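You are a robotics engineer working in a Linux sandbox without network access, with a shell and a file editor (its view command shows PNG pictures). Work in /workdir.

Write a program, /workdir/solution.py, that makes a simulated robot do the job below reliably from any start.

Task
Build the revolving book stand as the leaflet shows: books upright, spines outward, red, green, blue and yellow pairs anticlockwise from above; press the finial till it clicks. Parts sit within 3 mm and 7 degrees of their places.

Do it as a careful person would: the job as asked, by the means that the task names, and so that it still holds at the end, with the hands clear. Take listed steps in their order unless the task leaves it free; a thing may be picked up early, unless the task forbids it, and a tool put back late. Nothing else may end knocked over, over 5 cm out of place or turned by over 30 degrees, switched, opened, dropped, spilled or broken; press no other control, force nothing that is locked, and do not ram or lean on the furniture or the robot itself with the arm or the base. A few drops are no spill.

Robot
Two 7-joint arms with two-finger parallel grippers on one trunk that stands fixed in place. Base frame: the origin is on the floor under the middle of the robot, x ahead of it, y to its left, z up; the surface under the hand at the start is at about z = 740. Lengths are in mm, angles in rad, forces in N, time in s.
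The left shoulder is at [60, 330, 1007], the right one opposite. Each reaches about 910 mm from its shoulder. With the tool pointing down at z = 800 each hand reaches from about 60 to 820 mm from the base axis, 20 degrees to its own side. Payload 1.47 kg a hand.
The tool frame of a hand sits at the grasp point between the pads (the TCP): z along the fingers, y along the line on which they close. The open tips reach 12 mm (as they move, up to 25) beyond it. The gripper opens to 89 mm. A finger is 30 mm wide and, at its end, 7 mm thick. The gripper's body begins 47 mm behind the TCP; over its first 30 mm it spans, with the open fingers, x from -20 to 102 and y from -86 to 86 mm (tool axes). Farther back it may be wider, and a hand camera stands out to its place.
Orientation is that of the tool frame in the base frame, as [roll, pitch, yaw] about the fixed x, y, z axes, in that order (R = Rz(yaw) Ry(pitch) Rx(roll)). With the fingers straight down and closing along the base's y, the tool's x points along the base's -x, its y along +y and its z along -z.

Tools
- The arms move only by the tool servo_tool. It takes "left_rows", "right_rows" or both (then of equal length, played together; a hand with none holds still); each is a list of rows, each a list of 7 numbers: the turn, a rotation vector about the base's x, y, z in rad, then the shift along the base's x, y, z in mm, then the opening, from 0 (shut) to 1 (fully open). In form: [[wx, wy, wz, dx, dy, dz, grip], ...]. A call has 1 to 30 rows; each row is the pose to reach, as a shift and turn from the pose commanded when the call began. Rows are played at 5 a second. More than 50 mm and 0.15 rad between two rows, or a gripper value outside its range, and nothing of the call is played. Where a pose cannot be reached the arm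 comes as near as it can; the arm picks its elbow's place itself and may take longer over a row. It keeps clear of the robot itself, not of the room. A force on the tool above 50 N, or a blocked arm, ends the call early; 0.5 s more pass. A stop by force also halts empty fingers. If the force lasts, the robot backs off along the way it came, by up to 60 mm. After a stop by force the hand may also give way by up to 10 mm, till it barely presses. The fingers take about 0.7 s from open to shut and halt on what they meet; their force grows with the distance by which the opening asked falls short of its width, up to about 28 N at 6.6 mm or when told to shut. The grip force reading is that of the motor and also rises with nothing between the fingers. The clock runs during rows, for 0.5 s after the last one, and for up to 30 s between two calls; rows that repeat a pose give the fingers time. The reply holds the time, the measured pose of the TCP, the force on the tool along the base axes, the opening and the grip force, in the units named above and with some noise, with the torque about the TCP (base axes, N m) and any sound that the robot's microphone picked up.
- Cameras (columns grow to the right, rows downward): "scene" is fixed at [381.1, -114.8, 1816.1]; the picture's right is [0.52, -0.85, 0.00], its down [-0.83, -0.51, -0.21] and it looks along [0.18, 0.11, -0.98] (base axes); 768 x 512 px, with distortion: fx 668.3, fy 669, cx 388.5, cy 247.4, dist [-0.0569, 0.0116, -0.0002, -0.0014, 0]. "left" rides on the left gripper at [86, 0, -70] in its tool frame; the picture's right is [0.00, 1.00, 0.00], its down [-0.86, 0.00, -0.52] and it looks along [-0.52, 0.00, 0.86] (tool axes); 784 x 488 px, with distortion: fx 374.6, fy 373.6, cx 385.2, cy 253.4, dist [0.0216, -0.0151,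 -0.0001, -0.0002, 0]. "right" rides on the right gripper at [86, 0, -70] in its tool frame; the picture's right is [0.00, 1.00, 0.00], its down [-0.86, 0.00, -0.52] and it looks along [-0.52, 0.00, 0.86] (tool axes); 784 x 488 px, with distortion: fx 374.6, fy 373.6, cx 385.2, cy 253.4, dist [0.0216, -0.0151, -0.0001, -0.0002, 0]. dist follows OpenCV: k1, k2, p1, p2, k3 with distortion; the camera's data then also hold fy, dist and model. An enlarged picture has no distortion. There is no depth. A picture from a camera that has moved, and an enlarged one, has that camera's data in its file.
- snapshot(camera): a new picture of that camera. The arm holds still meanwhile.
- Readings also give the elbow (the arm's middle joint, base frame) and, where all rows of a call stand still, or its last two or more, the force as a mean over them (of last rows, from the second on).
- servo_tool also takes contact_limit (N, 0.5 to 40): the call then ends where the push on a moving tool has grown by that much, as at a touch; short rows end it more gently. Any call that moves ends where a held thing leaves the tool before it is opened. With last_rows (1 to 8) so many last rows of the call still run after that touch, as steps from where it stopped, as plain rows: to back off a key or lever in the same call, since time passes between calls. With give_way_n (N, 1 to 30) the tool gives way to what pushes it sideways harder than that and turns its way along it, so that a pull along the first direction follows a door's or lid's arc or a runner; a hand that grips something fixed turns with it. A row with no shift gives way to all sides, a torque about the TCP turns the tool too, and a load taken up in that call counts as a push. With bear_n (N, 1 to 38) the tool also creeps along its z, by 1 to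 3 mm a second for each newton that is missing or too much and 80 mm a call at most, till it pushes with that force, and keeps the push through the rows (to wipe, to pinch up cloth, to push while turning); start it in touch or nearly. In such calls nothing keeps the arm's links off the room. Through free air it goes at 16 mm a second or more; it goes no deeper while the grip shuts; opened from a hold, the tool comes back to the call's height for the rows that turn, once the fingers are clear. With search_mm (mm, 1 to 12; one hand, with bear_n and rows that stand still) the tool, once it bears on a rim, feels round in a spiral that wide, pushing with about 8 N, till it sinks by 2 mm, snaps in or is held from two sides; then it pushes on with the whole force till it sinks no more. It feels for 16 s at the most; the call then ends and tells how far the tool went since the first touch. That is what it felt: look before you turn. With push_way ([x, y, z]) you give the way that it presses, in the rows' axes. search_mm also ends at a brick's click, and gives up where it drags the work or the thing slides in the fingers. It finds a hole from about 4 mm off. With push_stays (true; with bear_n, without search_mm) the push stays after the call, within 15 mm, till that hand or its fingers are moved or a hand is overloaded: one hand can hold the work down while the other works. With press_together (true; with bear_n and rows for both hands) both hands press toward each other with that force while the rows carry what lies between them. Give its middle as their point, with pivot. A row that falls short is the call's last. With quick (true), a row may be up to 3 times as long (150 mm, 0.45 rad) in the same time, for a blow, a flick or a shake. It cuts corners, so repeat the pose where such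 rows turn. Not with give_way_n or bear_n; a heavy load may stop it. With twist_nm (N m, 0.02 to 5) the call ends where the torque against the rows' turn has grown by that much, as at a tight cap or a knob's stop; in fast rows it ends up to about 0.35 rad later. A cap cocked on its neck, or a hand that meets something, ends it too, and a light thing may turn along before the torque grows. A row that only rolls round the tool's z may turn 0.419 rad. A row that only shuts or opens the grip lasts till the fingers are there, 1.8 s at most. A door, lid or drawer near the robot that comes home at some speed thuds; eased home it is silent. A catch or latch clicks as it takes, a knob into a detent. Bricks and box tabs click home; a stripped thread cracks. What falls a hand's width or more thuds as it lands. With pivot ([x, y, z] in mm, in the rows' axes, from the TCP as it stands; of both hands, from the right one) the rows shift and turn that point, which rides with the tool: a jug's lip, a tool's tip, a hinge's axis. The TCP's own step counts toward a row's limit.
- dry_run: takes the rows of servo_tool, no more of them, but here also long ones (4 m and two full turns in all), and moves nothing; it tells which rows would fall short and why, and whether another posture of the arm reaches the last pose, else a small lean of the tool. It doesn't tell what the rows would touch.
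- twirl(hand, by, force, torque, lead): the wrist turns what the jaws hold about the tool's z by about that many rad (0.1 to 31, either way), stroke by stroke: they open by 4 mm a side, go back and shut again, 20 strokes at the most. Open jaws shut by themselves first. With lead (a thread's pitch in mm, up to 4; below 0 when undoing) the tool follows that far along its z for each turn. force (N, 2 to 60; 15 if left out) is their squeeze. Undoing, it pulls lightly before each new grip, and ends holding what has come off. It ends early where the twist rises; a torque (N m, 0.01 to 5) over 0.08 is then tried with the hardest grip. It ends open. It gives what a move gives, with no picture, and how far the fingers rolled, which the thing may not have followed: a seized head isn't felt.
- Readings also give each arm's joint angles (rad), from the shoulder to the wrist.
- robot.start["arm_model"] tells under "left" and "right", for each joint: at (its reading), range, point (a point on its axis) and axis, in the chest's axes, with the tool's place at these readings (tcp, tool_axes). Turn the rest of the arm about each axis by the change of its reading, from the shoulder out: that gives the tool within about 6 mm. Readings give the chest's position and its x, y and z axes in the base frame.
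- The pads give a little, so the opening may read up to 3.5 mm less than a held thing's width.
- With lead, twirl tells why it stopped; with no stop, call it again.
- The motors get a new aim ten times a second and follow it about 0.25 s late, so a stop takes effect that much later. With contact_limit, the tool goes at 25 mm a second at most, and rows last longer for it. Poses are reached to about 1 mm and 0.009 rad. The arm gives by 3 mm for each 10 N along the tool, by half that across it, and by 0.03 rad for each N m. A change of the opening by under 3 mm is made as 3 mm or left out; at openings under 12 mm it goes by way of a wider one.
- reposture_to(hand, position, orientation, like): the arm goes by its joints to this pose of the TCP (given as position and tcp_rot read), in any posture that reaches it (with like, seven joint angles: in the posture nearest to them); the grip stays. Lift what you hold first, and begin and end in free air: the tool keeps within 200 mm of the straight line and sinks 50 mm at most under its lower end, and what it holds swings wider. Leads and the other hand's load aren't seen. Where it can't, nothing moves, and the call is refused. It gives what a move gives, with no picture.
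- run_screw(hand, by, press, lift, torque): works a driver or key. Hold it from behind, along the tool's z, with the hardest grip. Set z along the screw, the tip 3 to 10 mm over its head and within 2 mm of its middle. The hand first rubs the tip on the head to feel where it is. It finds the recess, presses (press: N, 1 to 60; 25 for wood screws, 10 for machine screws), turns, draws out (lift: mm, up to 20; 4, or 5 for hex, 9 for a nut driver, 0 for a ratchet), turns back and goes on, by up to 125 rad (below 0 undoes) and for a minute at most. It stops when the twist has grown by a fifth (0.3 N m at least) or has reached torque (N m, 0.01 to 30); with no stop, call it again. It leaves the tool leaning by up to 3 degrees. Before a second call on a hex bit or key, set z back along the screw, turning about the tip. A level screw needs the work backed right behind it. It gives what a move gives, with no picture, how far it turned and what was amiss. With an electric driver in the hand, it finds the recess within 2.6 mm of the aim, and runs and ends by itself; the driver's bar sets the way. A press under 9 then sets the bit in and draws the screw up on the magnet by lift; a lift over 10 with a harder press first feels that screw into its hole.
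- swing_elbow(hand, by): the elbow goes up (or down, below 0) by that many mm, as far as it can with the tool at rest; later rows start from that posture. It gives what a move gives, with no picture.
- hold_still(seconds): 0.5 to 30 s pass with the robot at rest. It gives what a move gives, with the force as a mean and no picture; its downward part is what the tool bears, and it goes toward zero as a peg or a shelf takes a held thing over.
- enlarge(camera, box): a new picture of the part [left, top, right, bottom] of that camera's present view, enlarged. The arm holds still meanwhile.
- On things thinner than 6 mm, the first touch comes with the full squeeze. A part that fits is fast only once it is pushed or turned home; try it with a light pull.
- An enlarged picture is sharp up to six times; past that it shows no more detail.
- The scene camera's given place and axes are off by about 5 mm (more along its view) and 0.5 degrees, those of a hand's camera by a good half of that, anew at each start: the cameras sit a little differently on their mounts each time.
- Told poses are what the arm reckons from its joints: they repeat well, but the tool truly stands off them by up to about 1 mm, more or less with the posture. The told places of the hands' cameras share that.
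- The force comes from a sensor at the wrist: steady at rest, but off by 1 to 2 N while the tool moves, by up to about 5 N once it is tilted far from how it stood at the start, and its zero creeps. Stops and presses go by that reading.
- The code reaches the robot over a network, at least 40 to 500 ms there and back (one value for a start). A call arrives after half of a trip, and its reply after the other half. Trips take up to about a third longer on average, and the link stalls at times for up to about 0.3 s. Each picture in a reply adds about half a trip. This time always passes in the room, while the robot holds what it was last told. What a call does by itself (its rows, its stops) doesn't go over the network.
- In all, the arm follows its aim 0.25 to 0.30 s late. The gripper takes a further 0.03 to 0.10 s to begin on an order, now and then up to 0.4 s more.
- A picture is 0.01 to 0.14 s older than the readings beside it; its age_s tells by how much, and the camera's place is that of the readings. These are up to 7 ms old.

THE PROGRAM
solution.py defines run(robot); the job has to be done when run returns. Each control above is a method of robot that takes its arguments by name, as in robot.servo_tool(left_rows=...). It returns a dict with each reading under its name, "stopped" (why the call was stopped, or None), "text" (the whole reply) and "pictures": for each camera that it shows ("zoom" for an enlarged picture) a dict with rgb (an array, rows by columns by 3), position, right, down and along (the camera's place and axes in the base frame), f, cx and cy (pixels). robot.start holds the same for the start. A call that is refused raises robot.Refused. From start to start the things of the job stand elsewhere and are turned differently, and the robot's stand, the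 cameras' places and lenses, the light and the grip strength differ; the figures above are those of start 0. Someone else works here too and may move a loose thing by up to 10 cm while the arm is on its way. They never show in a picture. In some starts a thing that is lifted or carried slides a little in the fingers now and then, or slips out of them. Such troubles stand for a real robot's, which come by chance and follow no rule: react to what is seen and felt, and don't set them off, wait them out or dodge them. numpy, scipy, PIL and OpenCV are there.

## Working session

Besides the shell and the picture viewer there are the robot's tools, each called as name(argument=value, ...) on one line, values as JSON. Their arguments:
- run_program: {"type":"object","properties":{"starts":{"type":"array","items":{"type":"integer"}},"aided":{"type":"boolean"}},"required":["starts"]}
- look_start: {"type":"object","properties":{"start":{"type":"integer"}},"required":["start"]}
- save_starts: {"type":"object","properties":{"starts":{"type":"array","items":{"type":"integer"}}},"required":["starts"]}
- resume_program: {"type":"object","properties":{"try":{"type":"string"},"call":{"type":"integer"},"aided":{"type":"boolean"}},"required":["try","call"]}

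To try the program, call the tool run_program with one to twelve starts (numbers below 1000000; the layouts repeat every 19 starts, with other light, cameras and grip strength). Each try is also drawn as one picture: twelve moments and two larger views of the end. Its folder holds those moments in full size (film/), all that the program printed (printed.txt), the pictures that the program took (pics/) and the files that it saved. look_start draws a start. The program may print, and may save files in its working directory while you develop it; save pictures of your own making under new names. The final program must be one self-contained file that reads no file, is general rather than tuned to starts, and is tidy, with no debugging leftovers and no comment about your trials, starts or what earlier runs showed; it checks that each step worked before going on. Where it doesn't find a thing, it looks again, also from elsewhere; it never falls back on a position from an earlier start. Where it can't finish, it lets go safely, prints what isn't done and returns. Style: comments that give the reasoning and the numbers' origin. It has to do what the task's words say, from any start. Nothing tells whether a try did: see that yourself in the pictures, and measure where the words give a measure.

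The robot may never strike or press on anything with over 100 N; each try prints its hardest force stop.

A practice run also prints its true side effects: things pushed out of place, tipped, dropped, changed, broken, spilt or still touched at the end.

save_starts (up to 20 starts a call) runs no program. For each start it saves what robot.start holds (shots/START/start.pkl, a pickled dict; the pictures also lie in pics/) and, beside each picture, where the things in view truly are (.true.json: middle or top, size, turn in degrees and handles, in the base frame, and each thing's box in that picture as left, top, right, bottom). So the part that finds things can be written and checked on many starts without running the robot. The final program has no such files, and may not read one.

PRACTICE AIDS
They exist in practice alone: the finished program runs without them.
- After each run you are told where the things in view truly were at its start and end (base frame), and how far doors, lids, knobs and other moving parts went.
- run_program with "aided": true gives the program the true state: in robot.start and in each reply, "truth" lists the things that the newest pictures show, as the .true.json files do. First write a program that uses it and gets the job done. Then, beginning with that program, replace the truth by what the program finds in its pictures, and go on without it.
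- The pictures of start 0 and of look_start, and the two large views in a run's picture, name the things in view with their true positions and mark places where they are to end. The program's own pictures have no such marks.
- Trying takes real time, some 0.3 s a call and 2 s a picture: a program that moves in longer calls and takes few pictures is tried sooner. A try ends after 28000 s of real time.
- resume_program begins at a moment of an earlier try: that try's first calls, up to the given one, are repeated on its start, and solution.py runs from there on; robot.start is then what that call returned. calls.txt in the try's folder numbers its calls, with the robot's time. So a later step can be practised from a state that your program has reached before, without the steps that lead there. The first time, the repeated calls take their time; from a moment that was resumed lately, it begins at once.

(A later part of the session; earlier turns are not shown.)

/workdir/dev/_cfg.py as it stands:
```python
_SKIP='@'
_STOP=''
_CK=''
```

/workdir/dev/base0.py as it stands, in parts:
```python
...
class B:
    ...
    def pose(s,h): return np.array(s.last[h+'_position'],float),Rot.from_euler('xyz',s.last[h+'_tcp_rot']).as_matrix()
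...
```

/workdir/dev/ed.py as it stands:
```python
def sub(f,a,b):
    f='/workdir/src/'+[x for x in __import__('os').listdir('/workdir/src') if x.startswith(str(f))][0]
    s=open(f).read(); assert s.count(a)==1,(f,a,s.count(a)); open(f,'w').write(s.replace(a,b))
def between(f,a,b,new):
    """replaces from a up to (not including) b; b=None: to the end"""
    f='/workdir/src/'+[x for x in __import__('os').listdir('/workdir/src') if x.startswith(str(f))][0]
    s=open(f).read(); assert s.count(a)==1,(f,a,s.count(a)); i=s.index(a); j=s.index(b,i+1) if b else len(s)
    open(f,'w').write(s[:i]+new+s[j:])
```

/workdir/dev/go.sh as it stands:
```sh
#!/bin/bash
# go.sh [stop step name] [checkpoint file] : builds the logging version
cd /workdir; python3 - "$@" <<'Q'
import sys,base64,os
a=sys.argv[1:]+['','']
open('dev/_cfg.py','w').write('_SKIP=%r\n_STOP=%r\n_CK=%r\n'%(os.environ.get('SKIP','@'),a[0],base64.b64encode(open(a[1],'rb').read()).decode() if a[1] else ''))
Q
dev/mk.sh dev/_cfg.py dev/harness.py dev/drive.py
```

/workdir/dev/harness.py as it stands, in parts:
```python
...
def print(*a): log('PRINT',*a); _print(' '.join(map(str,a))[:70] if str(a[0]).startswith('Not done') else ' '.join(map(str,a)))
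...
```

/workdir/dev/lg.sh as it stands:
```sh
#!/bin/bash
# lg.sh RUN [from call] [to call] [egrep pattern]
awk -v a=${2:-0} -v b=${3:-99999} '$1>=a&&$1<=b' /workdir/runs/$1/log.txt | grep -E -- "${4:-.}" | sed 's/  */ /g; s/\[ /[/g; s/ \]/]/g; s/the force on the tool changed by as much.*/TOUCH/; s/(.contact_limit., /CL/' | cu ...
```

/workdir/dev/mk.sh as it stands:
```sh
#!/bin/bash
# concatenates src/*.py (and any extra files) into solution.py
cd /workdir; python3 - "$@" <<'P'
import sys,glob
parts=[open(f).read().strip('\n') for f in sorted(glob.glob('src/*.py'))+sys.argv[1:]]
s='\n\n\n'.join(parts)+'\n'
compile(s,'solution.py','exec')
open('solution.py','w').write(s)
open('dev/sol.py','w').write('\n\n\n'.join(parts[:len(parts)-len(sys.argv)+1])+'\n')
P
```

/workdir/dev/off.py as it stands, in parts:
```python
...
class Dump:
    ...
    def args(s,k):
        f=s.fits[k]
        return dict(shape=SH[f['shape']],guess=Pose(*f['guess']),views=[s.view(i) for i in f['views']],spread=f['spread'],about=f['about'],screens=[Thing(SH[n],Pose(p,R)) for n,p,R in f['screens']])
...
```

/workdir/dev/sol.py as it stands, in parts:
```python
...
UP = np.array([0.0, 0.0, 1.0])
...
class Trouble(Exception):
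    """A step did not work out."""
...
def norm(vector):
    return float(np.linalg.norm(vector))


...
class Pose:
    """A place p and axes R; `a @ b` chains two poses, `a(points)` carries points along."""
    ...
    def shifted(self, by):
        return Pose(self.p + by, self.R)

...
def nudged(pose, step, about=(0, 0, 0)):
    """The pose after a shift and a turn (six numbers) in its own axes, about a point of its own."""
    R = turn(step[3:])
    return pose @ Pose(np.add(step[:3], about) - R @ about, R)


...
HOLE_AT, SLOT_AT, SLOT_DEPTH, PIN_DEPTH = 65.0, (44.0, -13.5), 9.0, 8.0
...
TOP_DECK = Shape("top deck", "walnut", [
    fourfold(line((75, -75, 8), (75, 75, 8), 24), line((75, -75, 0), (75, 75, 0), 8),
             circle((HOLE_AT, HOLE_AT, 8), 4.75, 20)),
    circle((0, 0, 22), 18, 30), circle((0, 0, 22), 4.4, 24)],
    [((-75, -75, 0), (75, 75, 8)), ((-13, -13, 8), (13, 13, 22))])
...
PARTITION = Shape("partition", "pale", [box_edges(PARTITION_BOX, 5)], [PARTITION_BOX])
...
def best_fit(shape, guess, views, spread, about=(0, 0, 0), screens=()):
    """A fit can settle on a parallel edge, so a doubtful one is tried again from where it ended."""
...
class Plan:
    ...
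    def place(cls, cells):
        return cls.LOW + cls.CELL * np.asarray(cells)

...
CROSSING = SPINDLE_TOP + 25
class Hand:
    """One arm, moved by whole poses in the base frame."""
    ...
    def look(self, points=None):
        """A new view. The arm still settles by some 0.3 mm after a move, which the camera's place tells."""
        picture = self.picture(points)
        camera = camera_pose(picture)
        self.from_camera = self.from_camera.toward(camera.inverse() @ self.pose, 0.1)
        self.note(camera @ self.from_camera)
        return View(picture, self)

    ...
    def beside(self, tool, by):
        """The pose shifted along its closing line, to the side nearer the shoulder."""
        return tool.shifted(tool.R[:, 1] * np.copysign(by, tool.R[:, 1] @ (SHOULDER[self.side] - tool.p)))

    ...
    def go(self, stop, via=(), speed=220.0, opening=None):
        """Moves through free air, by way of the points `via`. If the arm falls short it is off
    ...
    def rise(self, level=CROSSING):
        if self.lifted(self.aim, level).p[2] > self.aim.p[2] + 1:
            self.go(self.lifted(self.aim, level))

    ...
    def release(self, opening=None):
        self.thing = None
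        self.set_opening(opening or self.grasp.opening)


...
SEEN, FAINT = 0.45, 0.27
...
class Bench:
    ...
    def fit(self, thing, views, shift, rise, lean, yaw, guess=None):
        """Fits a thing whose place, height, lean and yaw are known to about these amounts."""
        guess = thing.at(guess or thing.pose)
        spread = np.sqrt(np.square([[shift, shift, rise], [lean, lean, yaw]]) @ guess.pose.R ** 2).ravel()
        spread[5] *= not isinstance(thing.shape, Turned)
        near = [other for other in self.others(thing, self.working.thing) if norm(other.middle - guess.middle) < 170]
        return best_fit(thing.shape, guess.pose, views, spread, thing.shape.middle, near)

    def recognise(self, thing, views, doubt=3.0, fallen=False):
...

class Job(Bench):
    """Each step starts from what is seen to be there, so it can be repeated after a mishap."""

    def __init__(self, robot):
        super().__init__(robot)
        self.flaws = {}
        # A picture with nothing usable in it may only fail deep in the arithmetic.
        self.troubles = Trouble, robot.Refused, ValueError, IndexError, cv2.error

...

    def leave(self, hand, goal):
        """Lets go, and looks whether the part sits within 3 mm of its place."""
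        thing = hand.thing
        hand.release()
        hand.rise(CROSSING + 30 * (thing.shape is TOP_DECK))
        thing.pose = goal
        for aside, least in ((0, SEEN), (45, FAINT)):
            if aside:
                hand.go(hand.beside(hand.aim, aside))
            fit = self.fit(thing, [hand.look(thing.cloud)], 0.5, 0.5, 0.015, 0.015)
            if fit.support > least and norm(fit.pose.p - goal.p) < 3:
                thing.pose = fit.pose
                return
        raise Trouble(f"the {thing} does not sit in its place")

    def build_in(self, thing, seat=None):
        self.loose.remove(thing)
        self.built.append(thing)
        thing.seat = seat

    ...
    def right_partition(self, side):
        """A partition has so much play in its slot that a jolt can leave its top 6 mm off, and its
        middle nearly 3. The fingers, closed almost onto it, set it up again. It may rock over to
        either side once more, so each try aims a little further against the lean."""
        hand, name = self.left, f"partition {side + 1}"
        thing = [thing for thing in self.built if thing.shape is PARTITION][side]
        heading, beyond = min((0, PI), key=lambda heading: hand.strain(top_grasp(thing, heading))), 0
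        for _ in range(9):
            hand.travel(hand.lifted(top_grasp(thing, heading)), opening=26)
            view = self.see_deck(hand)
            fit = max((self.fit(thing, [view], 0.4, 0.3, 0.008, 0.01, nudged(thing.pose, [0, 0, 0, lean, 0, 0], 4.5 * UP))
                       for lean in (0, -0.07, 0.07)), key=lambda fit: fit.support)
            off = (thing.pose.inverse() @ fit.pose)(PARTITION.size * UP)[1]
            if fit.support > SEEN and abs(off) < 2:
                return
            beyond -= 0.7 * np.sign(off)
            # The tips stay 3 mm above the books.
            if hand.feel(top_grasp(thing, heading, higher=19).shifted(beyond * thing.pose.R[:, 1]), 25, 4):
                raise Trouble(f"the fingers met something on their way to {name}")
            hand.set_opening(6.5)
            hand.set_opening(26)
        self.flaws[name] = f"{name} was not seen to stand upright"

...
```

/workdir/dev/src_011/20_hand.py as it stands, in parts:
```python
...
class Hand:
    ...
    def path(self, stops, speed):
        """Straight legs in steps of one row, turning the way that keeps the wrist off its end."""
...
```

View /workdir/dev/a.png

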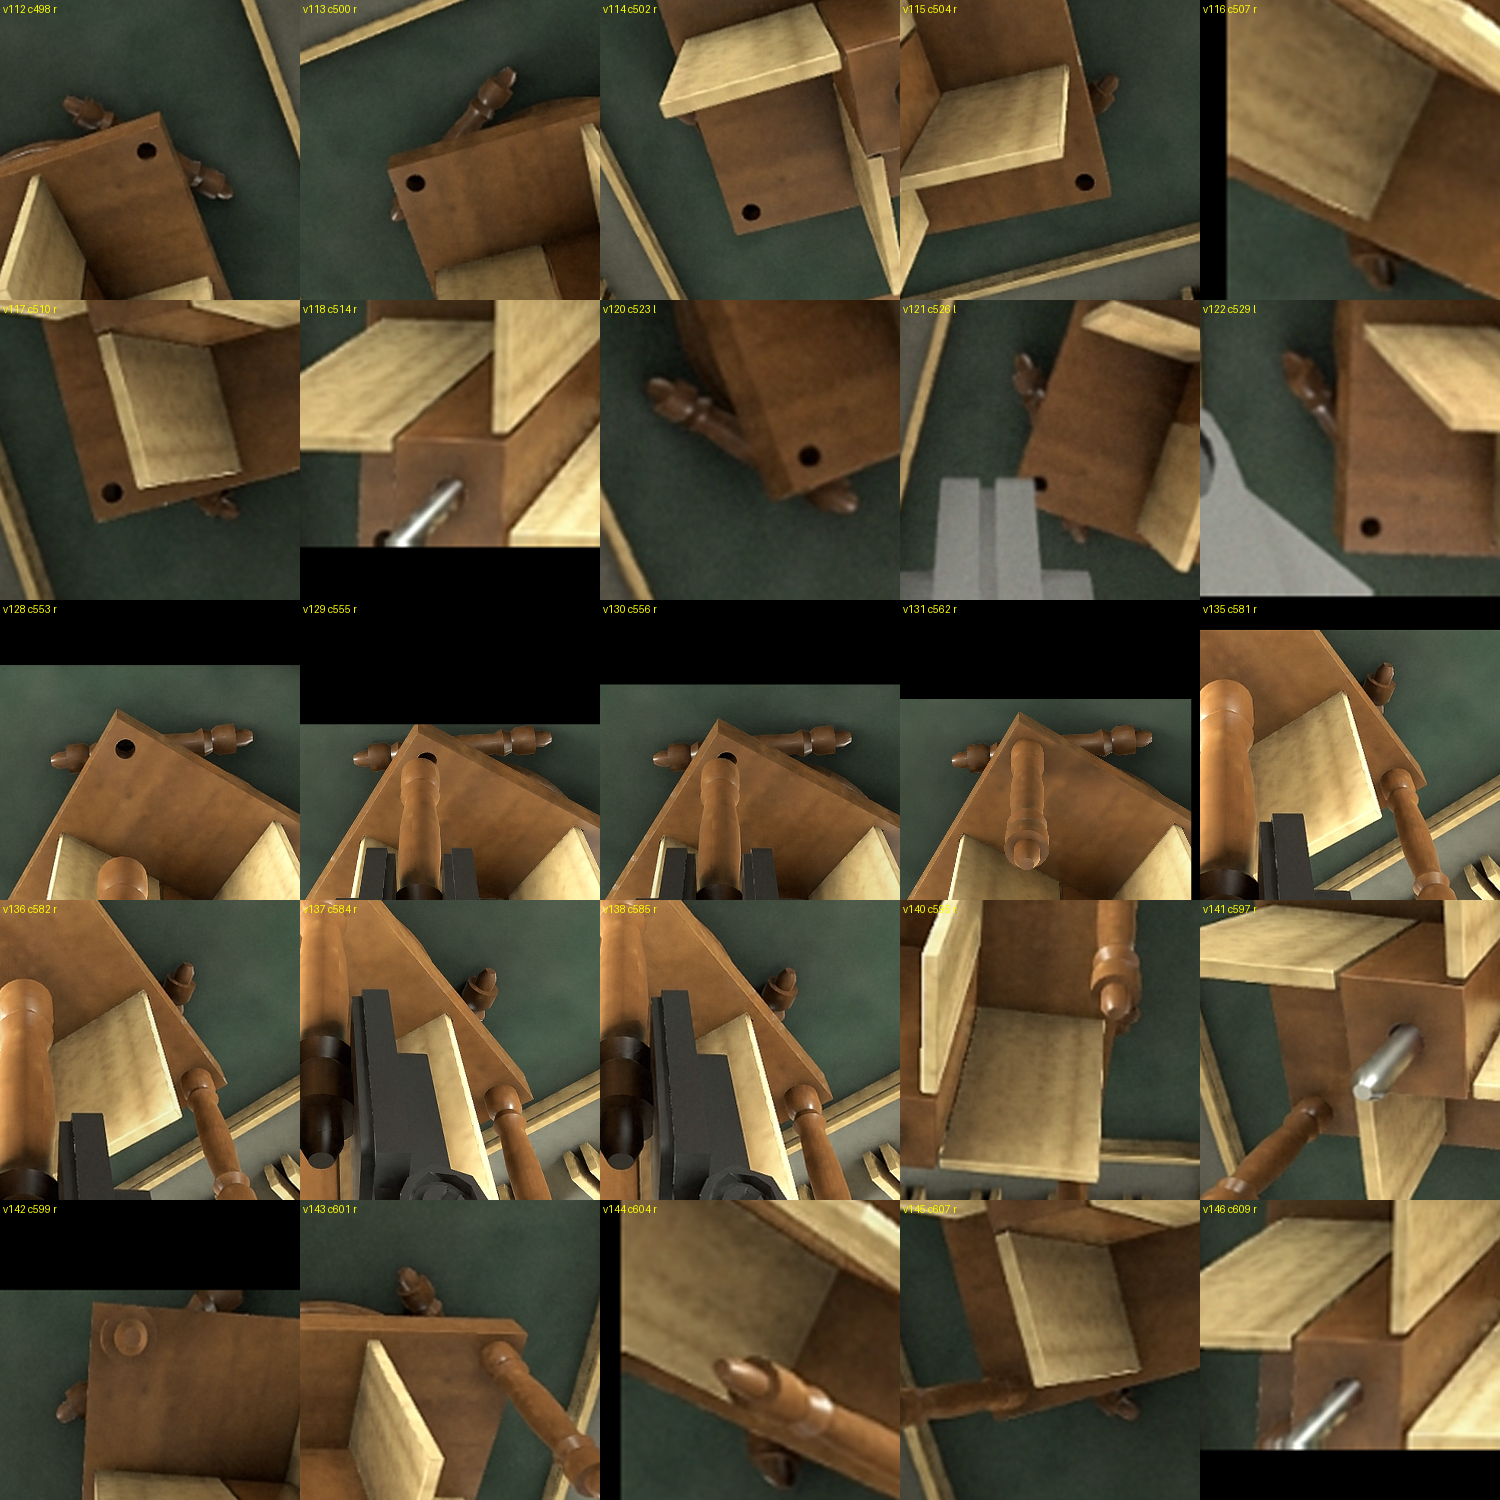

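```bash
cd /workdir/dev && export OMP_NUM_THREADS=1 OPENBLAS_NUM_THREADS=1 && cat > t_rim.py <<'E'
from off import *
import os
for run in sorted(glob.glob('/workdir/runs/047_*'))+sorted(glob.glob('/workdir/runs/041_*')):
    D=Dump(os.path.basename(run)); res=[]
    for k,f in enumerate(D.fits):
        if f['shape'] in('partition','post') and len(f['views'])==1 and abs(f['spread'][0]-.5)<.01 and abs(f['spread'][2]-.5)<.01 and abs(f['spread'][3]-.015)<1e-3:
            a=D.args(k); s0=best_fit(**a)
            a['guess']=a['guess'].shifted(UP*8.5); a['spread']=a['spread']*[4,1,2,1,1,1]
            s1=best_fit(**a)
            res.append('%s %.2f/%.2f%s'%(f['shape'][:2],s0.support,s1.support,'!%d'%k if s1.support>s0.support else ''))
    print(os.path.basename(run),' '.join(res),flush=True)
E
time python3 t_rim.py
```

```text
047_start161 pa 0.94/0.92 pa 0.97/0.91 pa 0.95/0.95!210 pa 0.98/0.91 po 0.65/0.43 po 0.70/0.80!264 po 0.74/0.52 po 0.64/0.31
047_start162 pa 0.96/0.77 pa 0.92/0.92!212 pa 0.95/0.84 pa 0.98/0.94 po 0.72/0.75!266 po 0.71/0.79!284 po 0.70/0.49 po 0.75/0.48
047_start163 pa 0.91/0.93!239 pa 0.92/0.85 pa 0.95/0.89 pa 0.95/0.94 po 0.67/0.75!373 po 0.76/0.51 po 0.74/0.47
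047_start164 pa 0.91/0.83 pa 0.95/0.96!240 pa 0.97/0.93 pa 0.96/0.92 po 0.75/0.53 po 0.66/0.76!325 po 0.69/0.46 po 0.73/0.83!361
047_start165 pa 0.97/0.93 pa 0.53/0.56!223 pa 0.99/0.96 pa 0.95/0.92 po 0.73/0.50 po 0.67/0.75!295 po 0.68/0.44 po 0.64/0.43
047_start166 pa 0.94/0.91 pa 0.95/0.93 pa 0.90/0.68 pa 0.75/0.82!277 po 0.67/0.71!295 po 0.58/0.68!313 po 0.67/0.48 po 0.73/0.77!349
047_start167 pa 0.95/0.74 pa 0.95/0.93 pa 0.97/0.92 pa 0.91/0.92!284 po 0.60/0.68!302 po 0.60/0.78!320 po 0.73/0.50 po 0.64/0.72!419
047_start168 pa 0.89/0.83 pa 0.93/0.91 pa 0.96/0.90 pa 0.85/0.85!367 po 0.68/0.47 po 0.63/0.74!403 po 0.74/0.78!421 po 0.77/0.83!439
047_start169 pa 0.89/0.83 pa 0.89/0.89 pa 0.45/0.50!231 pa 0.39/0.52!232 pa 0.98/0.96 po 0.64/0.70!268 po 0.66/0.77!286 po 0.71/0.75!304 po 0.68/0.73!371
047_start170 pa 0.55/0.64!278 pa 0.97/0.91 pa 0.73/0.89!314 pa 0.92/0.92 po 0.71/0.72!361 po 0.53/0.70!379 po 0.67/0.43 po 0.71/0.40
047_start171 pa 0.98/0.93 pa 0.96/0.89 pa 0.86/0.75 pa 0.92/0.92!236 po 0.68/0.75!254 po 0.74/0.80!315 po 0.74/0.50 po 0.64/0.19
047_start172 pa 0.82/0.84!190 pa 0.94/0.93 pa 0.44/0.49!226 pa 0.37/0.39!227 pa 0.99/0.94 po 0.64/0.79!266 po 0.58/0.69!284 po 0.67/0.48 po 0.75/0.84!320
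041_start148 pa 0.93/0.75 pa 0.56/0.65!259 pa 0.97/0.92 pa 0.99/0.75 po 0.61/0.72!338 po 0.65/0.80!356 po 0.64/0.50 po 0.70/0.20
041_start149 pa 0.95/0.95!180 pa 0.95/0.90 pa 0.87/0.83 pa 0.91/0.78 po 0.70/0.77!289 po 0.77/0.82!307 po 0.73/0.78!325 po 0.77/0.84!343
041_start150 pa 0.57/0.60!178 pa 0.95/0.92 pa 0.82/0.89!214 pa 0.94/0.79 po 0.69/0.73!250 po 0.56/0.71!268 po 0.68/0.76!286 po 0.68/0.73!304
041_start151 pa 0.95/0.96!193 pa 0.97/0.94 pa 0.92/0.93!229 pa 0.88/0.86 po 0.78/0.47 po 0.66/0.80!283 po 0.75/0.53 po 0.71/0.79!319
041_start153 pa 0.57/0.68!174 pa 0.97/0.91 pa 0.94/0.92 pa 0.90/0.91!228 po 0.60/0.72!246 po 0.55/0.63!264 po 0.68/0.71!282 po 0.74/0.49
041_start154 pa 0.97/0.92 pa 0.95/0.93 pa 0.95/0.79 pa 0.88/0.91!236 po 0.57/0.37 po 0.63/0.71!272 po 0.64/0.41 po 0.77/0.26
041_start155 pa 0.97/0.76 pa 0.94/0.91 pa 0.98/0.96 pa 0.91/0.88 po 0.73/0.78!284 po 0.70/0.80!302 po 0.74/0.46 po 0.71/0.77!338
041_start156 pa 0.84/0.84!214 pa 0.96/0.93 pa 0.38/0.39!250 pa 0.33/0.53!251 pa 0.91/0.91 po 0.60/0.69!287 po 0.63/0.76!305 po 0.71/0.51 po 0.73/0.76!341
041_start157 pa 0.81/0.79 pa 0.94/0.92 pa 0.88/0.78 pa 0.97/0.93 po 0.69/0.77!268 po 0.69/0.71!373 po 0.69/0.79!391 po 0.70/0.40
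041_start158 pa 0.97/0.96 pa 0.97/0.90 pa 0.89/0.93!243 pa 0.99/0.93 po 0.63/0.73!279 po 0.57/0.76!297 po 0.66/0.52 po 0.66/0.30
041_start159 pa 0.85/0.70 pa 0.94/0.91 pa 0.95/0.91 pa 0.95/0.91 po 0.59/0.72!271 po 0.61/0.77!289 po 0.67/0.50 po 0.69/0.43
041_start160 pa 0.87/0.90!208 pa 0.96/0.92 pa 0.99/0.97 pa 0.91/0.82 po 0.69/0.51 po 0.67/0.77!298 po 0.72/0.47 po 0.72/0.28
real	0m30.468s
user	0m28.506s
sys	0m0.548s
```

```bash
cd /workdir/dev && python3 - <<'E'
from ed import *
between(40,'    def leave(self, hand, goal):','    def build_in','''    def leave(self, hand, goal):
        """Lets go, and looks whether the part sits within 3 mm of its place. It may lean in its socket,
        or stand on the socket's rim, which takes two views to tell."""
        thing = hand.thing
        hand.release()
        hand.rise(CROSSING + 30 * (thing.shape is TOP_DECK))
        thing.pose = goal
        views = [hand.look(thing.cloud)]
        hand.go(hand.beside(hand.aim, 45))
        views.append(hand.look(thing.cloud))
        fits = [self.fit(thing, views, 0.5, 0.5, 0.015, 0.015, guess) for guess in leanings(thing)]
        fits.append(self.fit(thing, views, 1.5, 0.5, 0.015, 0.015, goal.shifted(UP * SLOT_DEPTH)))
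        fit = max(fits, key=lambda fit: fit.support)
        thing.pose = fit.pose
        if fit.support < FAINT or norm(fit.pose.p - goal.p) > 3:
            raise Trouble(f"the {thing} does not sit in its place")

''')
sub(40,'''class Job(Bench):''','''def leanings(thing):
    """A part's pose and, for a partition, the two that the play in its slot allows."""
    leans = (0, -0.07, 0.07) if thing.shape is PARTITION else (0,)
    return [nudged(thing.pose, [0, 0, 0, lean, 0, 0], UP * SLOT_DEPTH / 2) for lean in leans]


class Job(Bench):''')
sub(40,'''            fit = max((self.fit(thing, [view], 0.4, 0.3, 0.008, 0.01, nudged(thing.pose, [0, 0, 0, lean, 0, 0], 4.5 * UP))
                       for lean in (0, -0.07, 0.07)), key=lambda fit: fit.support)
''','''            fit = max((self.fit(thing, [view], 0.4, 0.3, 0.008, 0.01, guess) for guess in leanings(thing)),
                      key=lambda fit: fit.support)
''')
E
cd /workdir; ls runs/047_start170/*.pkl; dev/go.sh "red book 1" runs/047_start170/ck_238.pkl
```

```text
runs/047_start170/ck_0.pkl
runs/047_start170/ck_105.pkl
runs/047_start170/ck_1132.pkl
runs/047_start170/ck_148.pkl
runs/047_start170/ck_176.pkl
runs/047_start170/ck_207.pkl
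runs/047_start170/ck_238.pkl
runs/047_start170/ck_265.pkl
runs/047_start170/ck_292.pkl
runs/047_start170/ck_320.pkl
runs/047_start170/ck_349.pkl
runs/047_start170/ck_398.pkl
runs/047_start170/ck_425.pkl
runs/047_start170/ck_461.pkl
runs/047_start170/ck_497.pkl
runs/047_start170/ck_534.pkl
runs/047_start170/ck_56.pkl
runs/047_start170/ck_572.pkl
runs/047_start170/ck_610.pkl
runs/047_start170/ck_646.pkl
runs/047_start170/ck_685.pkl
runs/047_start170/ck_722.pkl
runs/047_start170/ck_730.pkl
runs/047_start170/ck_733.pkl
runs/047_start170/ck_735.pkl
runs/047_start170/ck_737.pkl
runs/047_start170/ck_739.pkl
runs/047_start170/ck_741.pkl
runs/047_start170/ck_743.pkl
runs/047_start170/ck_746.pkl
runs/047_start170/ck_748.pkl
runs/047_start170/ck_752.pkl
runs/047_start170/ck_755.pkl
runs/047_start170/ck_763.pkl
runs/047_start170/ck_765.pkl
runs/047_start170/ck_80.pkl
runs/047_start170/dump.pkl
```

resume_program(try="047_start170", call=238)

```text
start 170: the program ran to its end; ended at 690 s after 196 calls; force stops 0; side effects: none; picture: runs/048_start170/film.png
truly, at the start (base frame, mm): weighted foot middle [515.0, -93.0, 818.0], turned 106.0 degrees; bearing ring middle [526.0, 115.0, 752.0], turned 73.0 degrees; lower deck middle [568.0, 243.0, 795.0], turned -90.0 degrees; top deck middle [402.0, 243.0, 759.0], turned -90.0 degrees; partition middle [355.0, 95.0, 792.0], turned -90.0 degrees; turned post middle [380.0, -241.0, 799.0], turned -90.0 degrees; miniature book middle [543.0, -308.0, 783.0], turned -11.0 degrees; miniature book middle [558.0, -372.0, 783.0], turned -1.0 degrees; partition middle [397.0, 95.0, 792.0], turned -90.0 degrees; turned post middle [380.0, -297.0, 799.0], turned -90.0 degrees; miniature book middle [463.0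, -238.0, 783.0], turned -94.0 degrees; miniature book middle [540.0, -481.0, 775.0], turned -94.0 degrees; partition middle [439.0, 95.0, 792.0], turned -90.0 degrees; turned post middle [380.0, -353.0, 799.0], turned -90.0 degrees; miniature book middle [466.0, -481.0, 775.0], turned 119.0 degrees; miniature book middle [555.0, -238.0, 783.0], turned -92.0 degrees
truly, at the end (base frame, mm): weighted foot middle [508.0, -82.0, 818.0], turned 105.0 degrees; bearing ring middle [508.0, -82.0, 762.0], turned 65.0 degrees; lower deck middle [508.0, -82.0, 813.0], turned -89.0 degrees; top deck middle [402.0, 243.0, 759.0], turned -90.0 degrees; partition middle [465.0, -70.0, 816.0], turned 1.0 degrees; turned post middle [444.0, -148.0, 821.0], turned 0.0 degrees; miniature book middle [543.0, -308.0, 783.0], turned -11.0 degrees; miniature book middle [558.0, -372.0, 783.0], turned -1.0 degrees; partition middle [522.0, -39.0, 816.0], turned 90.0 degrees; turned post middle [443.0, -18.0, 821.0], turned 23.0 degrees; miniature book middle [463.0, -238.0, 783.0], turned -94.0 degrees; miniature book middle [540.0, -481.0, 775.0], turned -94.0 degrees; partition middle [552.0, -96.0, 816.0], turned 0.0 degrees; turned post middle [573.0, -16.0, 821.0], turned -67.0 degrees; miniature book middle [466.0, -481.0, 775.0], turned 119.0 degrees; miniature book middle [555.0, -238.0, 783.0], turned -92.0 degrees
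post 3, attempt 1: the post slipped out of the fingers
```

```bash
cd /workdir && W=170 dev/lg.sh 048_start170 238 500 'fit#.*(partition|post) \[[0-9]+, [0-9]+\]|PICK|SEE_LOAD|LOWER|STEP|PRINT' | head -50
```

```text
238 0 STEP partition 3
243 421 PICK partition [355.2 95.02 747.9] yaw 90.07 lean [-0. -0.] up [0. -0. 1.] bottom 748.00 grasp [355.2 95.02 835.51] yaw -89.93 lean [0. 0.] w 5.00 room 15.00 cost
255 441 SEE_LOAD partition n 16 moved [0.05 0.05 0.13] [-0.16 -0.02 0.11]
258 443 SEE_LOAD partition n 16 moved [0.01 -0.17 0.09] [0.12 0.02 0.03]
262 449 LOWER partition None [465.5 -69.72 770.45] 771.82
267 454 fit#17 partition [7, 8] s=0.88 [465.33 -69.1 771.23] yaw -179.64 lean [0.12 0.03] step [-0.7 -0.07 -0.59] [-0.11 -0.08 0.62]
267 454 fit#18 partition [7, 8] s=0.37 [465.09 -67.99 772.58] yaw 179.86 lean [1.33 -3.44] step [-1.41 -1.33 0.67] [0.43 -1.32 0.12]
267 454 fit#19 partition [7, 8] s=0.27 [464.49 -69.77 772.31] yaw -179.85 lean [0.59 3.67] step [-0.21 0.61 0.46] [-0.49 -0.54 0.41]
267 454 fit#20 partition [7, 8] s=0.72 [465.42 -69.05 780.54] yaw -179.61 lean [-0.02 0.02] step [-0.69 -0.11 -0.28] [-0.12 0.05 0.65]
267 454 STEP partition 4
272 461 PICK partition [481.28 95.12 747.9] yaw 89.76 lean [-0. 0.] up [-0. -0. 1.] bottom 748.00 grasp [481.28 95.12 835.51] yaw 89.76 lean [0. -0.] w 5.00 room 15.00 co
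283 476 SEE_LOAD partition n 19 moved [1.82 0.07 12.71] [-0.04 0.11 -0.]
286 478 SEE_LOAD partition n 19 moved [0.04 -0.06 -0.02] [0.09 -0.01 -0.09]
291 485 LOWER partition None [495.28 -127.05 770.59] 771.61
296 489 fit#38 partition [16, 17] s=0.85 [495.4 -126.81 770.36] yaw 89.68 lean [0.74 0.18] step [-0.04 -0.75 -1.26] [0.66 0.1 -0.06]
296 489 fit#39 partition [16, 17] s=0.26 [496.47 -126.73 772.38] yaw 89.65 lean [-3.32 0.31] step [0.12 -1.5 0.69] [0.61 0.21 -0.1]
296 489 fit#40 partition [16, 17] s=0.41 [494.52 -127.59 771.93] yaw 88.92 lean [4.1 3.24] step [1.55 0.35 0.22] [-0.02 3.17 -0.82]
296 489 fit#41 partition [16, 17] s=0.62 [495.35 -127.26 780.11] yaw 89.70 lean [0.97 0.72] step [-0.08 -0.87 -0.51] [0.89 0.64 -0.04]
296 489 STEP post 1
303 502 PICK post [379.62 -352.87 750.02] yaw -0.00 lean [0.59 0.25] up [-0.01 -0. 1.] bottom 750.00 grasp [380.6 -352.44 844.96] yaw -165.00 lean [-0.59 -0.25] w 13.00 r
314 517 SEE_LOAD post n 27 moved [0.13 -0.05 -0.04] [0.03 0.08 -0.]
317 520 SEE_LOAD post n 27 moved [0.02 -0.03 -0.02] [0.06 0.01 0.]
321 526 LOWER post None [573.83 -17.48 771.95] 772.26
326 530 fit#59 post [25, 26] s=0.63 [574.15 -17.31 772.42] yaw 22.30 lean [-0.13 0.07] step [0.38 0.14 0.17] [0.04 -0.2 -0.]
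326 530 fit#60 post [25, 26] s=0.40 [576.17 -15.74 780.67] yaw 22.30 lean [0.94 0.84] step [3.93 1.08 -0.59] [-0.26 1.08 0.]
326 530 STEP post 2
331 536 PICK post [379.22 -296.66 750.02] yaw -0.00 lean [0.66 0.13] up [-0.01 -0. 1.] bottom 750.00 grasp [380.32 -296.45 844.96] yaw 180.00 lean [-0.66 -0.13] w 13.00 r
342 553 SEE_LOAD post n 26 moved [-0.02 -0.58 -0.] [0.37 -0.02 -0.]
345 556 SEE_LOAD post n 26 moved [0.13 0.12 -0.02] [-0.06 0.07 -0.]
349 562 LOWER post None [443.98 -17.27 771.34] 772.65
354 566 fit#78 post [34, 35] s=0.66 [444.1 -17.37 772.65] yaw 112.04 lean [-0.07 -0.02] step [-0.24 -0.48 -0.01] [0.03 -0.12 -0.]
354 566 fit#79 post [34, 35] s=0.24 [443.57 -16.74 781.01] yaw 112.04 lean [-0.31 0.17] step [0.78 -0.09 -0.65] [-0.13 0.15 -0.]
354 566 STEP post 3
359 572 PICK post [379.82 -409.18 750.02] yaw -0.00 lean [0.54 0.45] up [-0.01 -0.01 1.] bottom 750.00 grasp [380.71 -408.44 844.96] yaw -150.00 lean [-0.54 -0.45] w 13.0
368 585 PRINT post 3, attempt 1: the post slipped out of the fingers
381 620 PICK post [380.88 -241.32 750.03] yaw -0.00 lean [-0.79 0.37] up [0.01 -0.01 1.] bottom 750.00 grasp [379.58 -240.7 844.96] yaw -30.00 lean [0.79 -0.37] w 13.00 r
394 643 SEE_LOAD post n 27 moved [0.09 -0.14 0.06] [0.05 0.05 -0.]
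397 645 SEE_LOAD post n 27 moved [0.06 0.04 -0.02] [-0.09 0.07 0.]
401 651 LOWER post None [443.3 -147.37 771.54] 772.51
406 655 fit#150 post [50, 51] s=0.72 [443.63 -147.6 772.19] yaw 89.40 lean [0. 0.12] step [-0.23 -0.65 -0.32] [0.04 0.13 -0.]
406 655 fit#151 post [50, 51] s=0.24 [443.09 -147.95 781.1] yaw 89.40 lean [-0.21 -0.54] step [-1.15 0.07 -0.41] [-0.16 -0.53 -0.]
406 655 STEP post 4
411 661 PICK post [402.29 -351.57 750.04] yaw 0.01 lean [-1.02 -0.38] up [0.02 0.01 1.] bottom 750.00 grasp [400.61 -352.2 844.96] yaw 30.01 lean [1.02 0.38] w 13.00 room
422 677 SEE_LOAD post n 25 moved [0.39 -0.11 -0.03] [0.07 0.2 -0.]
425 680 SEE_LOAD post n 25 moved [0.05 -0.19 0.] [0.12 -0. -0.]
429 685 LOWER post None [574.47 -147.11 774.11] 772.26
434 689 fit#169 post [59, 60] s=0.70 [573.95 -146.81 772.81] yaw 112.34 lean [-0.01 0.05] step [0.55 -0.43 0.56] [-0.02 0.1 -0.]
434 689 fit#170 post [59, 60] s=0.46 [575.04 -147.79 780.49] yaw 112.36 lean [1.39 -1.06] step [-2.1 -1.82 -0.79] [0.85 -1.45 0.]
```

```bash
cd /workdir/dev && python3 - <<'E'
from ed import *
sub(30,'''        spread[5] *= not isinstance(thing.shape, Turned)
''','''        spread[5] *= not isinstance(thing.shape, Turned)
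        if thing.shape is PARTITION and lean < 0.02 and guess.stands:
            spread[4] = 0.004    # it stands on its whole length, so it leans only sideways
''')
E
cat > x_rim.py <<'E'
_once=[1]
_st=Hand.settle
def _st2(s,goal,*a):
    if _once and s.thing.shape is PARTITION: goal=goal@Pose([4,0,0])
    return _st(s,goal,*a)
Hand.settle=_st2
_put=Bench.put
def _put2(s,h,z,l):
    r=_put(s,h,z,l)
    if _once and h.thing.shape is PARTITION: _once.pop(); return True
    return r
Bench.put=_put2
E
cd /workdir; dev/go.sh "partition 4" runs/047_start170/ck_238.pkl; dev/mk.sh dev/_cfg.py dev/harness.py dev/drive.py dev/x_rim.py
```

```text
(no output)
```

resume_program(try="047_start170", call=238)

```text
start 170: the program ran to its end; ended at 673 s after 159 calls; force stops 0; side effects: none; picture: runs/049_start170/film.png
truly, at the start (base frame, mm): weighted foot middle [515.0, -93.0, 818.0], turned 106.0 degrees; bearing ring middle [526.0, 115.0, 752.0], turned 73.0 degrees; lower deck middle [568.0, 243.0, 795.0], turned -90.0 degrees; top deck middle [402.0, 243.0, 759.0], turned -90.0 degrees; partition middle [355.0, 95.0, 792.0], turned -90.0 degrees; turned post middle [380.0, -241.0, 799.0], turned -90.0 degrees; miniature book middle [543.0, -308.0, 783.0], turned -11.0 degrees; miniature book middle [558.0, -372.0, 783.0], turned -1.0 degrees; partition middle [397.0, 95.0, 792.0], turned -90.0 degrees; turned post middle [380.0, -297.0, 799.0], turned -90.0 degrees; miniature book middle [463.0, -238.0, 783.0], turned -94.0 degrees; miniature book middle [540.0, -481.0, 775.0], turned -94.0 degrees; partition middle [439.0, 95.0, 792.0], turned -90.0 degrees; turned post middle [380.0, -353.0, 799.0], turned -90.0 degrees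; miniature book middle [466.0, -481.0, 775.0], turned 119.0 degrees; miniature book middle [555.0, -238.0, 783.0], turned -92.0 degrees
truly, at the end (base frame, mm): weighted foot middle [508.0, -82.0, 818.0], turned 105.0 degrees; lower deck middle [508.0, -83.0, 813.0], turned -105.0 degrees; top deck middle [402.0, 243.0, 759.0], turned -90.0 degrees; partition middle [700.0, 392.0, 742.0], turned -70.0 degrees; turned post middle [380.0, -241.0, 799.0], turned -90.0 degrees; miniature book middle [543.0, -308.0, 783.0], turned -11.0 degrees; miniature book middle [558.0, -372.0, 783.0], turned -1.0 degrees; partition middle [535.0, -46.0, 816.0], turned 75.0 degrees; turned post middle [380.0, -297.0, 799.0], turned -90.0 degrees; miniature book middle [463.0, -238.0, 783.0], turned -94.0 degrees; miniature book middle [540.0, -481.0, 775.0], turned -94.0 degrees; partition middle [547.0, -107.0, 816.0], turned -15.0 degrees; turned post middle [380.0, -353.0, 799.0], turned -90.0 degrees; miniature book middle [466.0, -481.0, 775.0], turned 119.0 degrees; miniature book middle [555.0, -238.0, 783.0], turned -92.0 degrees; partition middle [469.0, -58.0, 816.0], turned -16.0 degrees
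partition 3, attempt 1: the partition does not sit in its place
partition 3, attempt 2: the left arm met something
partition 3, attempt 3: the partition is not where it was seen
```

```bash
cd /workdir && W=170 dev/lg.sh 049_start170 238 500 'fit#.*(partition|post) \[[0-9]+, [0-9]+\]|PICK|SEE_LOAD|LOWER|STEP|PRINT|RESTOCK' | head -50
```

```text
238 0 STEP partition 3
243 421 PICK partition [355.22 94.95 747.9] yaw 90.02 lean [-0. -0.] up [0. -0. 1.] bottom 748.00 grasp [355.22 94.95 835.51] yaw -89.98 lean [0. 0.] w 5.00 room 15.00 co
255 441 SEE_LOAD partition n 17 moved [0.12 -0.06 -0.04] [0.04 0.06 -0.16]
258 444 SEE_LOAD partition n 17 moved [0.12 -0.04 -0.04] [0.03 0.08 -0.04]
261 448 LOWER partition None [461.25 -69.41 780.59] 771.81
262 448 SEE_LOAD partition n 17 moved [-0.14 -0.01 0.03] [-0.04 -0.06 0.07]
267 452 fit#23 partition [8, 9] s=0.54 [463.97 -69.77 771.69] yaw -179.99 lean [0.12 0.38] step [0.69 0.31 -0.12] [0.25 -0.09 0.27]
267 452 fit#24 partition [8, 9] s=0.27 [465.92 -68.38 772.94] yaw -179.84 lean [0.09 -4.07] step [-1.24 -0.51 1.08] [-0.19 -0.07 0.42]
267 452 fit#25 partition [8, 9] s=0.24 [464.95 -67.46 771.49] yaw 179.68 lean [0.1 2.13] step [-0.26 -0.58 -0.21] [-2.01 -0.06 -0.06]
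267 452 fit#26 partition [8, 9] s=0.66 [463.76 -69.52 781.21] yaw 179.97 lean [0.22 0.13] step [0.82 0.25 0.4] [0. -0.19 0.23]
267 452 PRINT partition 3, attempt 1: the partition does not sit in its place
276 466 RESTOCK missing [] 3 post [381. -241. 751.] 0; post [381. -409. 751.] 0; post [381. -297. 751.] -0; post [380. -353. 751.] -0; blue book [556. -238. 748.] 178; ye
282 474 PICK partition [468.01 -69.57 780.9] yaw 179.90 lean [0. 0.] up [0. 0. 1.] bottom 781.00 grasp [468.01 -69.57 868.51] yaw 179.90 lean [-0. -0.] w 5.00 room 10.23 
294 492 SEE_LOAD partition n 15 moved [0.32 -0.18 0.06] [-0.13 0.12 0.65]
296 495 PRINT partition 3, attempt 2: the left arm met something
315 530 RESTOCK missing [] 3 partition [337. -73. 743.] -76 up [-0. -1. 0.]; post [381. -241. 751.] 0; post [381. -409. 751.] 0; post [381. -297. 751.] -0; post [380. -35
326 551 PICK partition [336.45 -73.07 742.5] yaw 48.97 lean [78.33 -11.67] up [-0. -1. -0.] bottom 740.00 grasp [382.37 -82.56 767.85] yaw -11.67 lean [25.21 -5.05] w 51.
351 599 LOWER partition None [502.09 397.77 739.78] 739.99
359 614 PRINT partition 3, attempt 3: the partition is not where it was seen
368 627 RESTOCK missing [] 3 partition [659. 377. 742.] -174 up [0.02 -1. -0.]; post [381. -241. 751.] 0; post [381. -409. 751.] 0; post [381. -297. 751.] -0; post [380. 
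373 639 PICK partition [481.59 95.34 747.9] yaw 90.02 lean [-0. 0.] up [-0. -0. 1.] bottom 748.00 grasp [481.59 95.34 835.51] yaw -89.98 lean [0. -0.] w 5.00 room 15.00 c
385 660 SEE_LOAD partition n 21 moved [0.02 -0.02 0.22] [0.05 -0.1 -0.19]
388 663 SEE_LOAD partition n 21 moved [-0.04 -0.02 -0.02] [-0.02 0.04 0.04]
392 668 LOWER partition None [469.86 -58.09 771.02] 771.98
397 673 fit#110 partition [38, 39] s=0.85 [470.01 -58.52 771.01] yaw 163.99 lean [0.03 0.02] step [-0.09 0.36 -0.97] [-0.1 -0.04 -0.5]
397 673 fit#111 partition [38, 39] s=0.33 [471.88 -57.58 772.5] yaw 163.96 lean [-0.9 -3.57] step [-1.68 -0.99 0.45] [0.2 -0.1 -0.53]
397 673 fit#112 partition [38, 39] s=0.26 [469.44 -59.64 772.42] yaw 163.97 lean [1.08 3.9] step [0.19 1.3 0.34] [-0.09 -0.01 -0.53]
397 673 fit#113 partition [38, 39] s=0.63 [469.87 -58.44 780.46] yaw 164.01 lean [0.1 0.02] step [0.02 0.32 -0.53] [-0.09 -0.11 -0.48]
```

```bash
cd /workdir && W=200 dev/lg.sh 049_start170 276 298 '.' | grep -v RESTOCK | grep -v 'fit#.*\(post\|book\|finial\|top\)' | head -60
```

```text
276 466 fit#27 lower deck [10, 11, 12, 13] s=0.93 [508.79 -82.95 766.1] yaw -0.06 lean [-0.04 0.1] step [0.06 0.01 0.28] [0.03 -0.07 0.2]
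276 466 fit#28 partition [10, 11, 12, 13] s=0.66 [464.35 -69.37 779.29] yaw 179.73 lean [1.06 -0.1] step [-1.25 0.03 -1.92] [-0.23 -0.84 -0.24]
276 466 fit#29 partition [10, 11, 12, 13] s=0.75 [481.89 94.84 747.92] yaw 89.86 lean [0. -0.03] step [-0.5 -0.31 0.03] [-0.05 -0.07 -0.06]
277 468 . l swi 1 [0 0 0] -> [450.2, 13.8, 959.7] F [0.1, 0.1, -0.8] o 88.80 j357 [-0.62 0.09 2.5] 
278 472 . l ser 15 [16. -38.2 -11.3] -> [465.9, -24.6, 948.4] F [0.1, 0.1, -1.1] o 16.40 j357 [-0.44 0.12 0.63] 
279 472 fit#30 partition [14] s=0.69 [467.68 -68.55 783.83] yaw 179.64 lean [1.11 0.63] step [-3.27 -1.41 4.6] [0.73 -0.04 -0.11]
280 473 . l ser 2 [3.1 -43.3 -2.6] -> [467.9, -68.8, 945.0] F [-0.2, -0.1, -0.7] o 16.40 j357 [-0.45 0.18 0.65] 
281 474 . l ser 2 [0.2 0.2 -27.6] -> [469.4, -67.5, 918.2] F [0.3, 0.5, -0.6] o 16.40 j357 [-0.44 0.19 0.64] 
282 474 fit#31 partition [15] s=0.91 [468.64 -70.11 783.81] yaw 179.91 lean [1.19 0.68] step [-1.04 1.51 -0.02] [0.05 -0.08 0.27]
282 474 PICK partition [468.01 -69.57 780.9] yaw 179.90 lean [0. 0.] up [0. 0. 1.] bottom 781.00 grasp [468.01 -69.57 868.51] yaw 179.90 lean [-0. -0.] w 5.00 room 10.23 cost 0.00 set 0.00
283 476 . l ser 2 [-1.1 -1.9 -12.] -> [468.5, -69.5, 906.5] F [0.0, 0.3, -0.8] o 16.40 j357 [-0.43 0.2 0.64] 
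284 478 . l ser 8 [-0. 0. -37.8] CL5) -> [468.6, -69.3, 868.4] F [0.2, 0.3, -0.7] o 16.40 j357 [-0.41 0.22 0.62] 
285 479 . l ser 1 [0. 0. 0.] -> [468.5, -69.4, 868.7] F [0.3, 0.3, -0.5] o 4.80 j357 [-0.41 0.22 0.62] 
286 479 fit#32 partition [16] s=0.42 [467.81 -68.68 781.07] yaw 179.54 lean [-0.02 -0.06] step [0.17 -0.68 0.45] [-0.05 -0.02 -0.11]
287 481 . l ser 2 [0. 0. 4.] -> [468.2, -69.5, 872.4] F [0.4, 0.3, -0.9] o 4.80 j357 [-0.41 0.22 0.63] 
288 482 . l ser 2 [0. 0. 8.] -> [468.2, -69.8, 880.6] F [0.1, 0.0, -0.8] o 4.80 j357 [-0.41 0.21 0.63] 
289 483 . l ser 3 [0. 0. 16.] -> [468.2, -69.3, 897.0] F [0.4, 0.2, -1.1] o 4.80 j357 [-0.41 0.2 0.64] 
290 485 . l ser 4 [0. 0. 112.1] -> [468.0, -69.7, 1008.8] F [0.1, 0.3, -0.9] o 4.80 j357 [-0.41 0.14 0.68] 
291 490 . l ser 20 [-3.3 0.3 0.] -> [464.8, -68.7, 1009.0] F [0.0, 0.3, -1.4] o 4.80 j357 [-0.11 0.04 -1.98] 
292 491 . l ser 4 [-0.5 0.1 0.] -> [464.4, -69.1, 1008.4] F [0.4, 0.2, -0.6] o 4.80 j357 [-0.05 0.02 -2.37] 
293 492 . l ser 2 [-0.1 -0.1 -37.9] -> [464.6, -69.2, 970.3] F [0.1, 0.3, -1.0] o 4.80 j357 [-0.04 0.02 -2.37] 
294 492 fit#33 partition [17] s=0.44 [464.99 -69.21 882.56] yaw 0.25 lean [0.01 0.2] step [-0.17 -0. -0.06] [-0. 0.12 0.]
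294 492 fit#34 partition [17] s=0.56 [462.56 -69.2 887.91] yaw 0.25 lean [1.6 0.2] step [-0.65 0. 5.27] [0. 1.71 -0.]
294 492 fit#35 partition [17] s=0.56 [470.81 -69.24 867.78] yaw 0.25 lean [-1.27 0.19] step [4.04 -0. 1.97] [-0. -2.59 0.]
294 492 fit#36 partition [17] s=0.52 [470.71 -69.23 868.42] yaw 0.25 lean [-2.59 0.18] step [2.41 -0. -2.25] [0. -3.51 -0.]
294 492 fit#37 partition [17] s=0.48 [465.5 -69.21 880.97] yaw 0.25 lean [-0.17 0.19] step [0.11 0. -0.27] [0. -0.19 -0.]
294 492 fit#38 partition [17] s=0.73 [464.99 -69.39 882.56] yaw -0.40 lean [0.01 0.07] step [0. -0.33 0.] [0.13 -0. -0.65]
294 492 SEE_LOAD partition n 15 moved [0.32 -0.18 0.06] [-0.13 0.12 0.65]
295 492 fit#39 lower deck [18] s=1.00 [508.83 -82.87 765.78] yaw -0.15 lean [-0.08 0.12] step [0.01 0.1 -0.32] [-0.02 -0.04 -0.09]
296 495 . l ser 5 [-4.3 2. -85.1] -> [454.3, -70.7, 890.3] F [-11.2, 1.2, 8.7] o 4.80 j357 [-0.02 0.01 -2.36] 
296 495 PRINT partition 3, attempt 2: the left arm met something
297 496 . l ser 4 [0. 0. 118.5] -> [460.1, -67.0, 1004.4] F [0.2, 0.3, -1.4] o 4.80 j357 [-0.06 0.02 -2.37] 
298 498 . l ser 2 [-5.8 -3.7 4.4] CL8) -> [454.2, -71.2, 1008.4] F [0.5, 0.0, -1.5] o 4.80 j357 [-0.05 0.02 -2.36] 
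```

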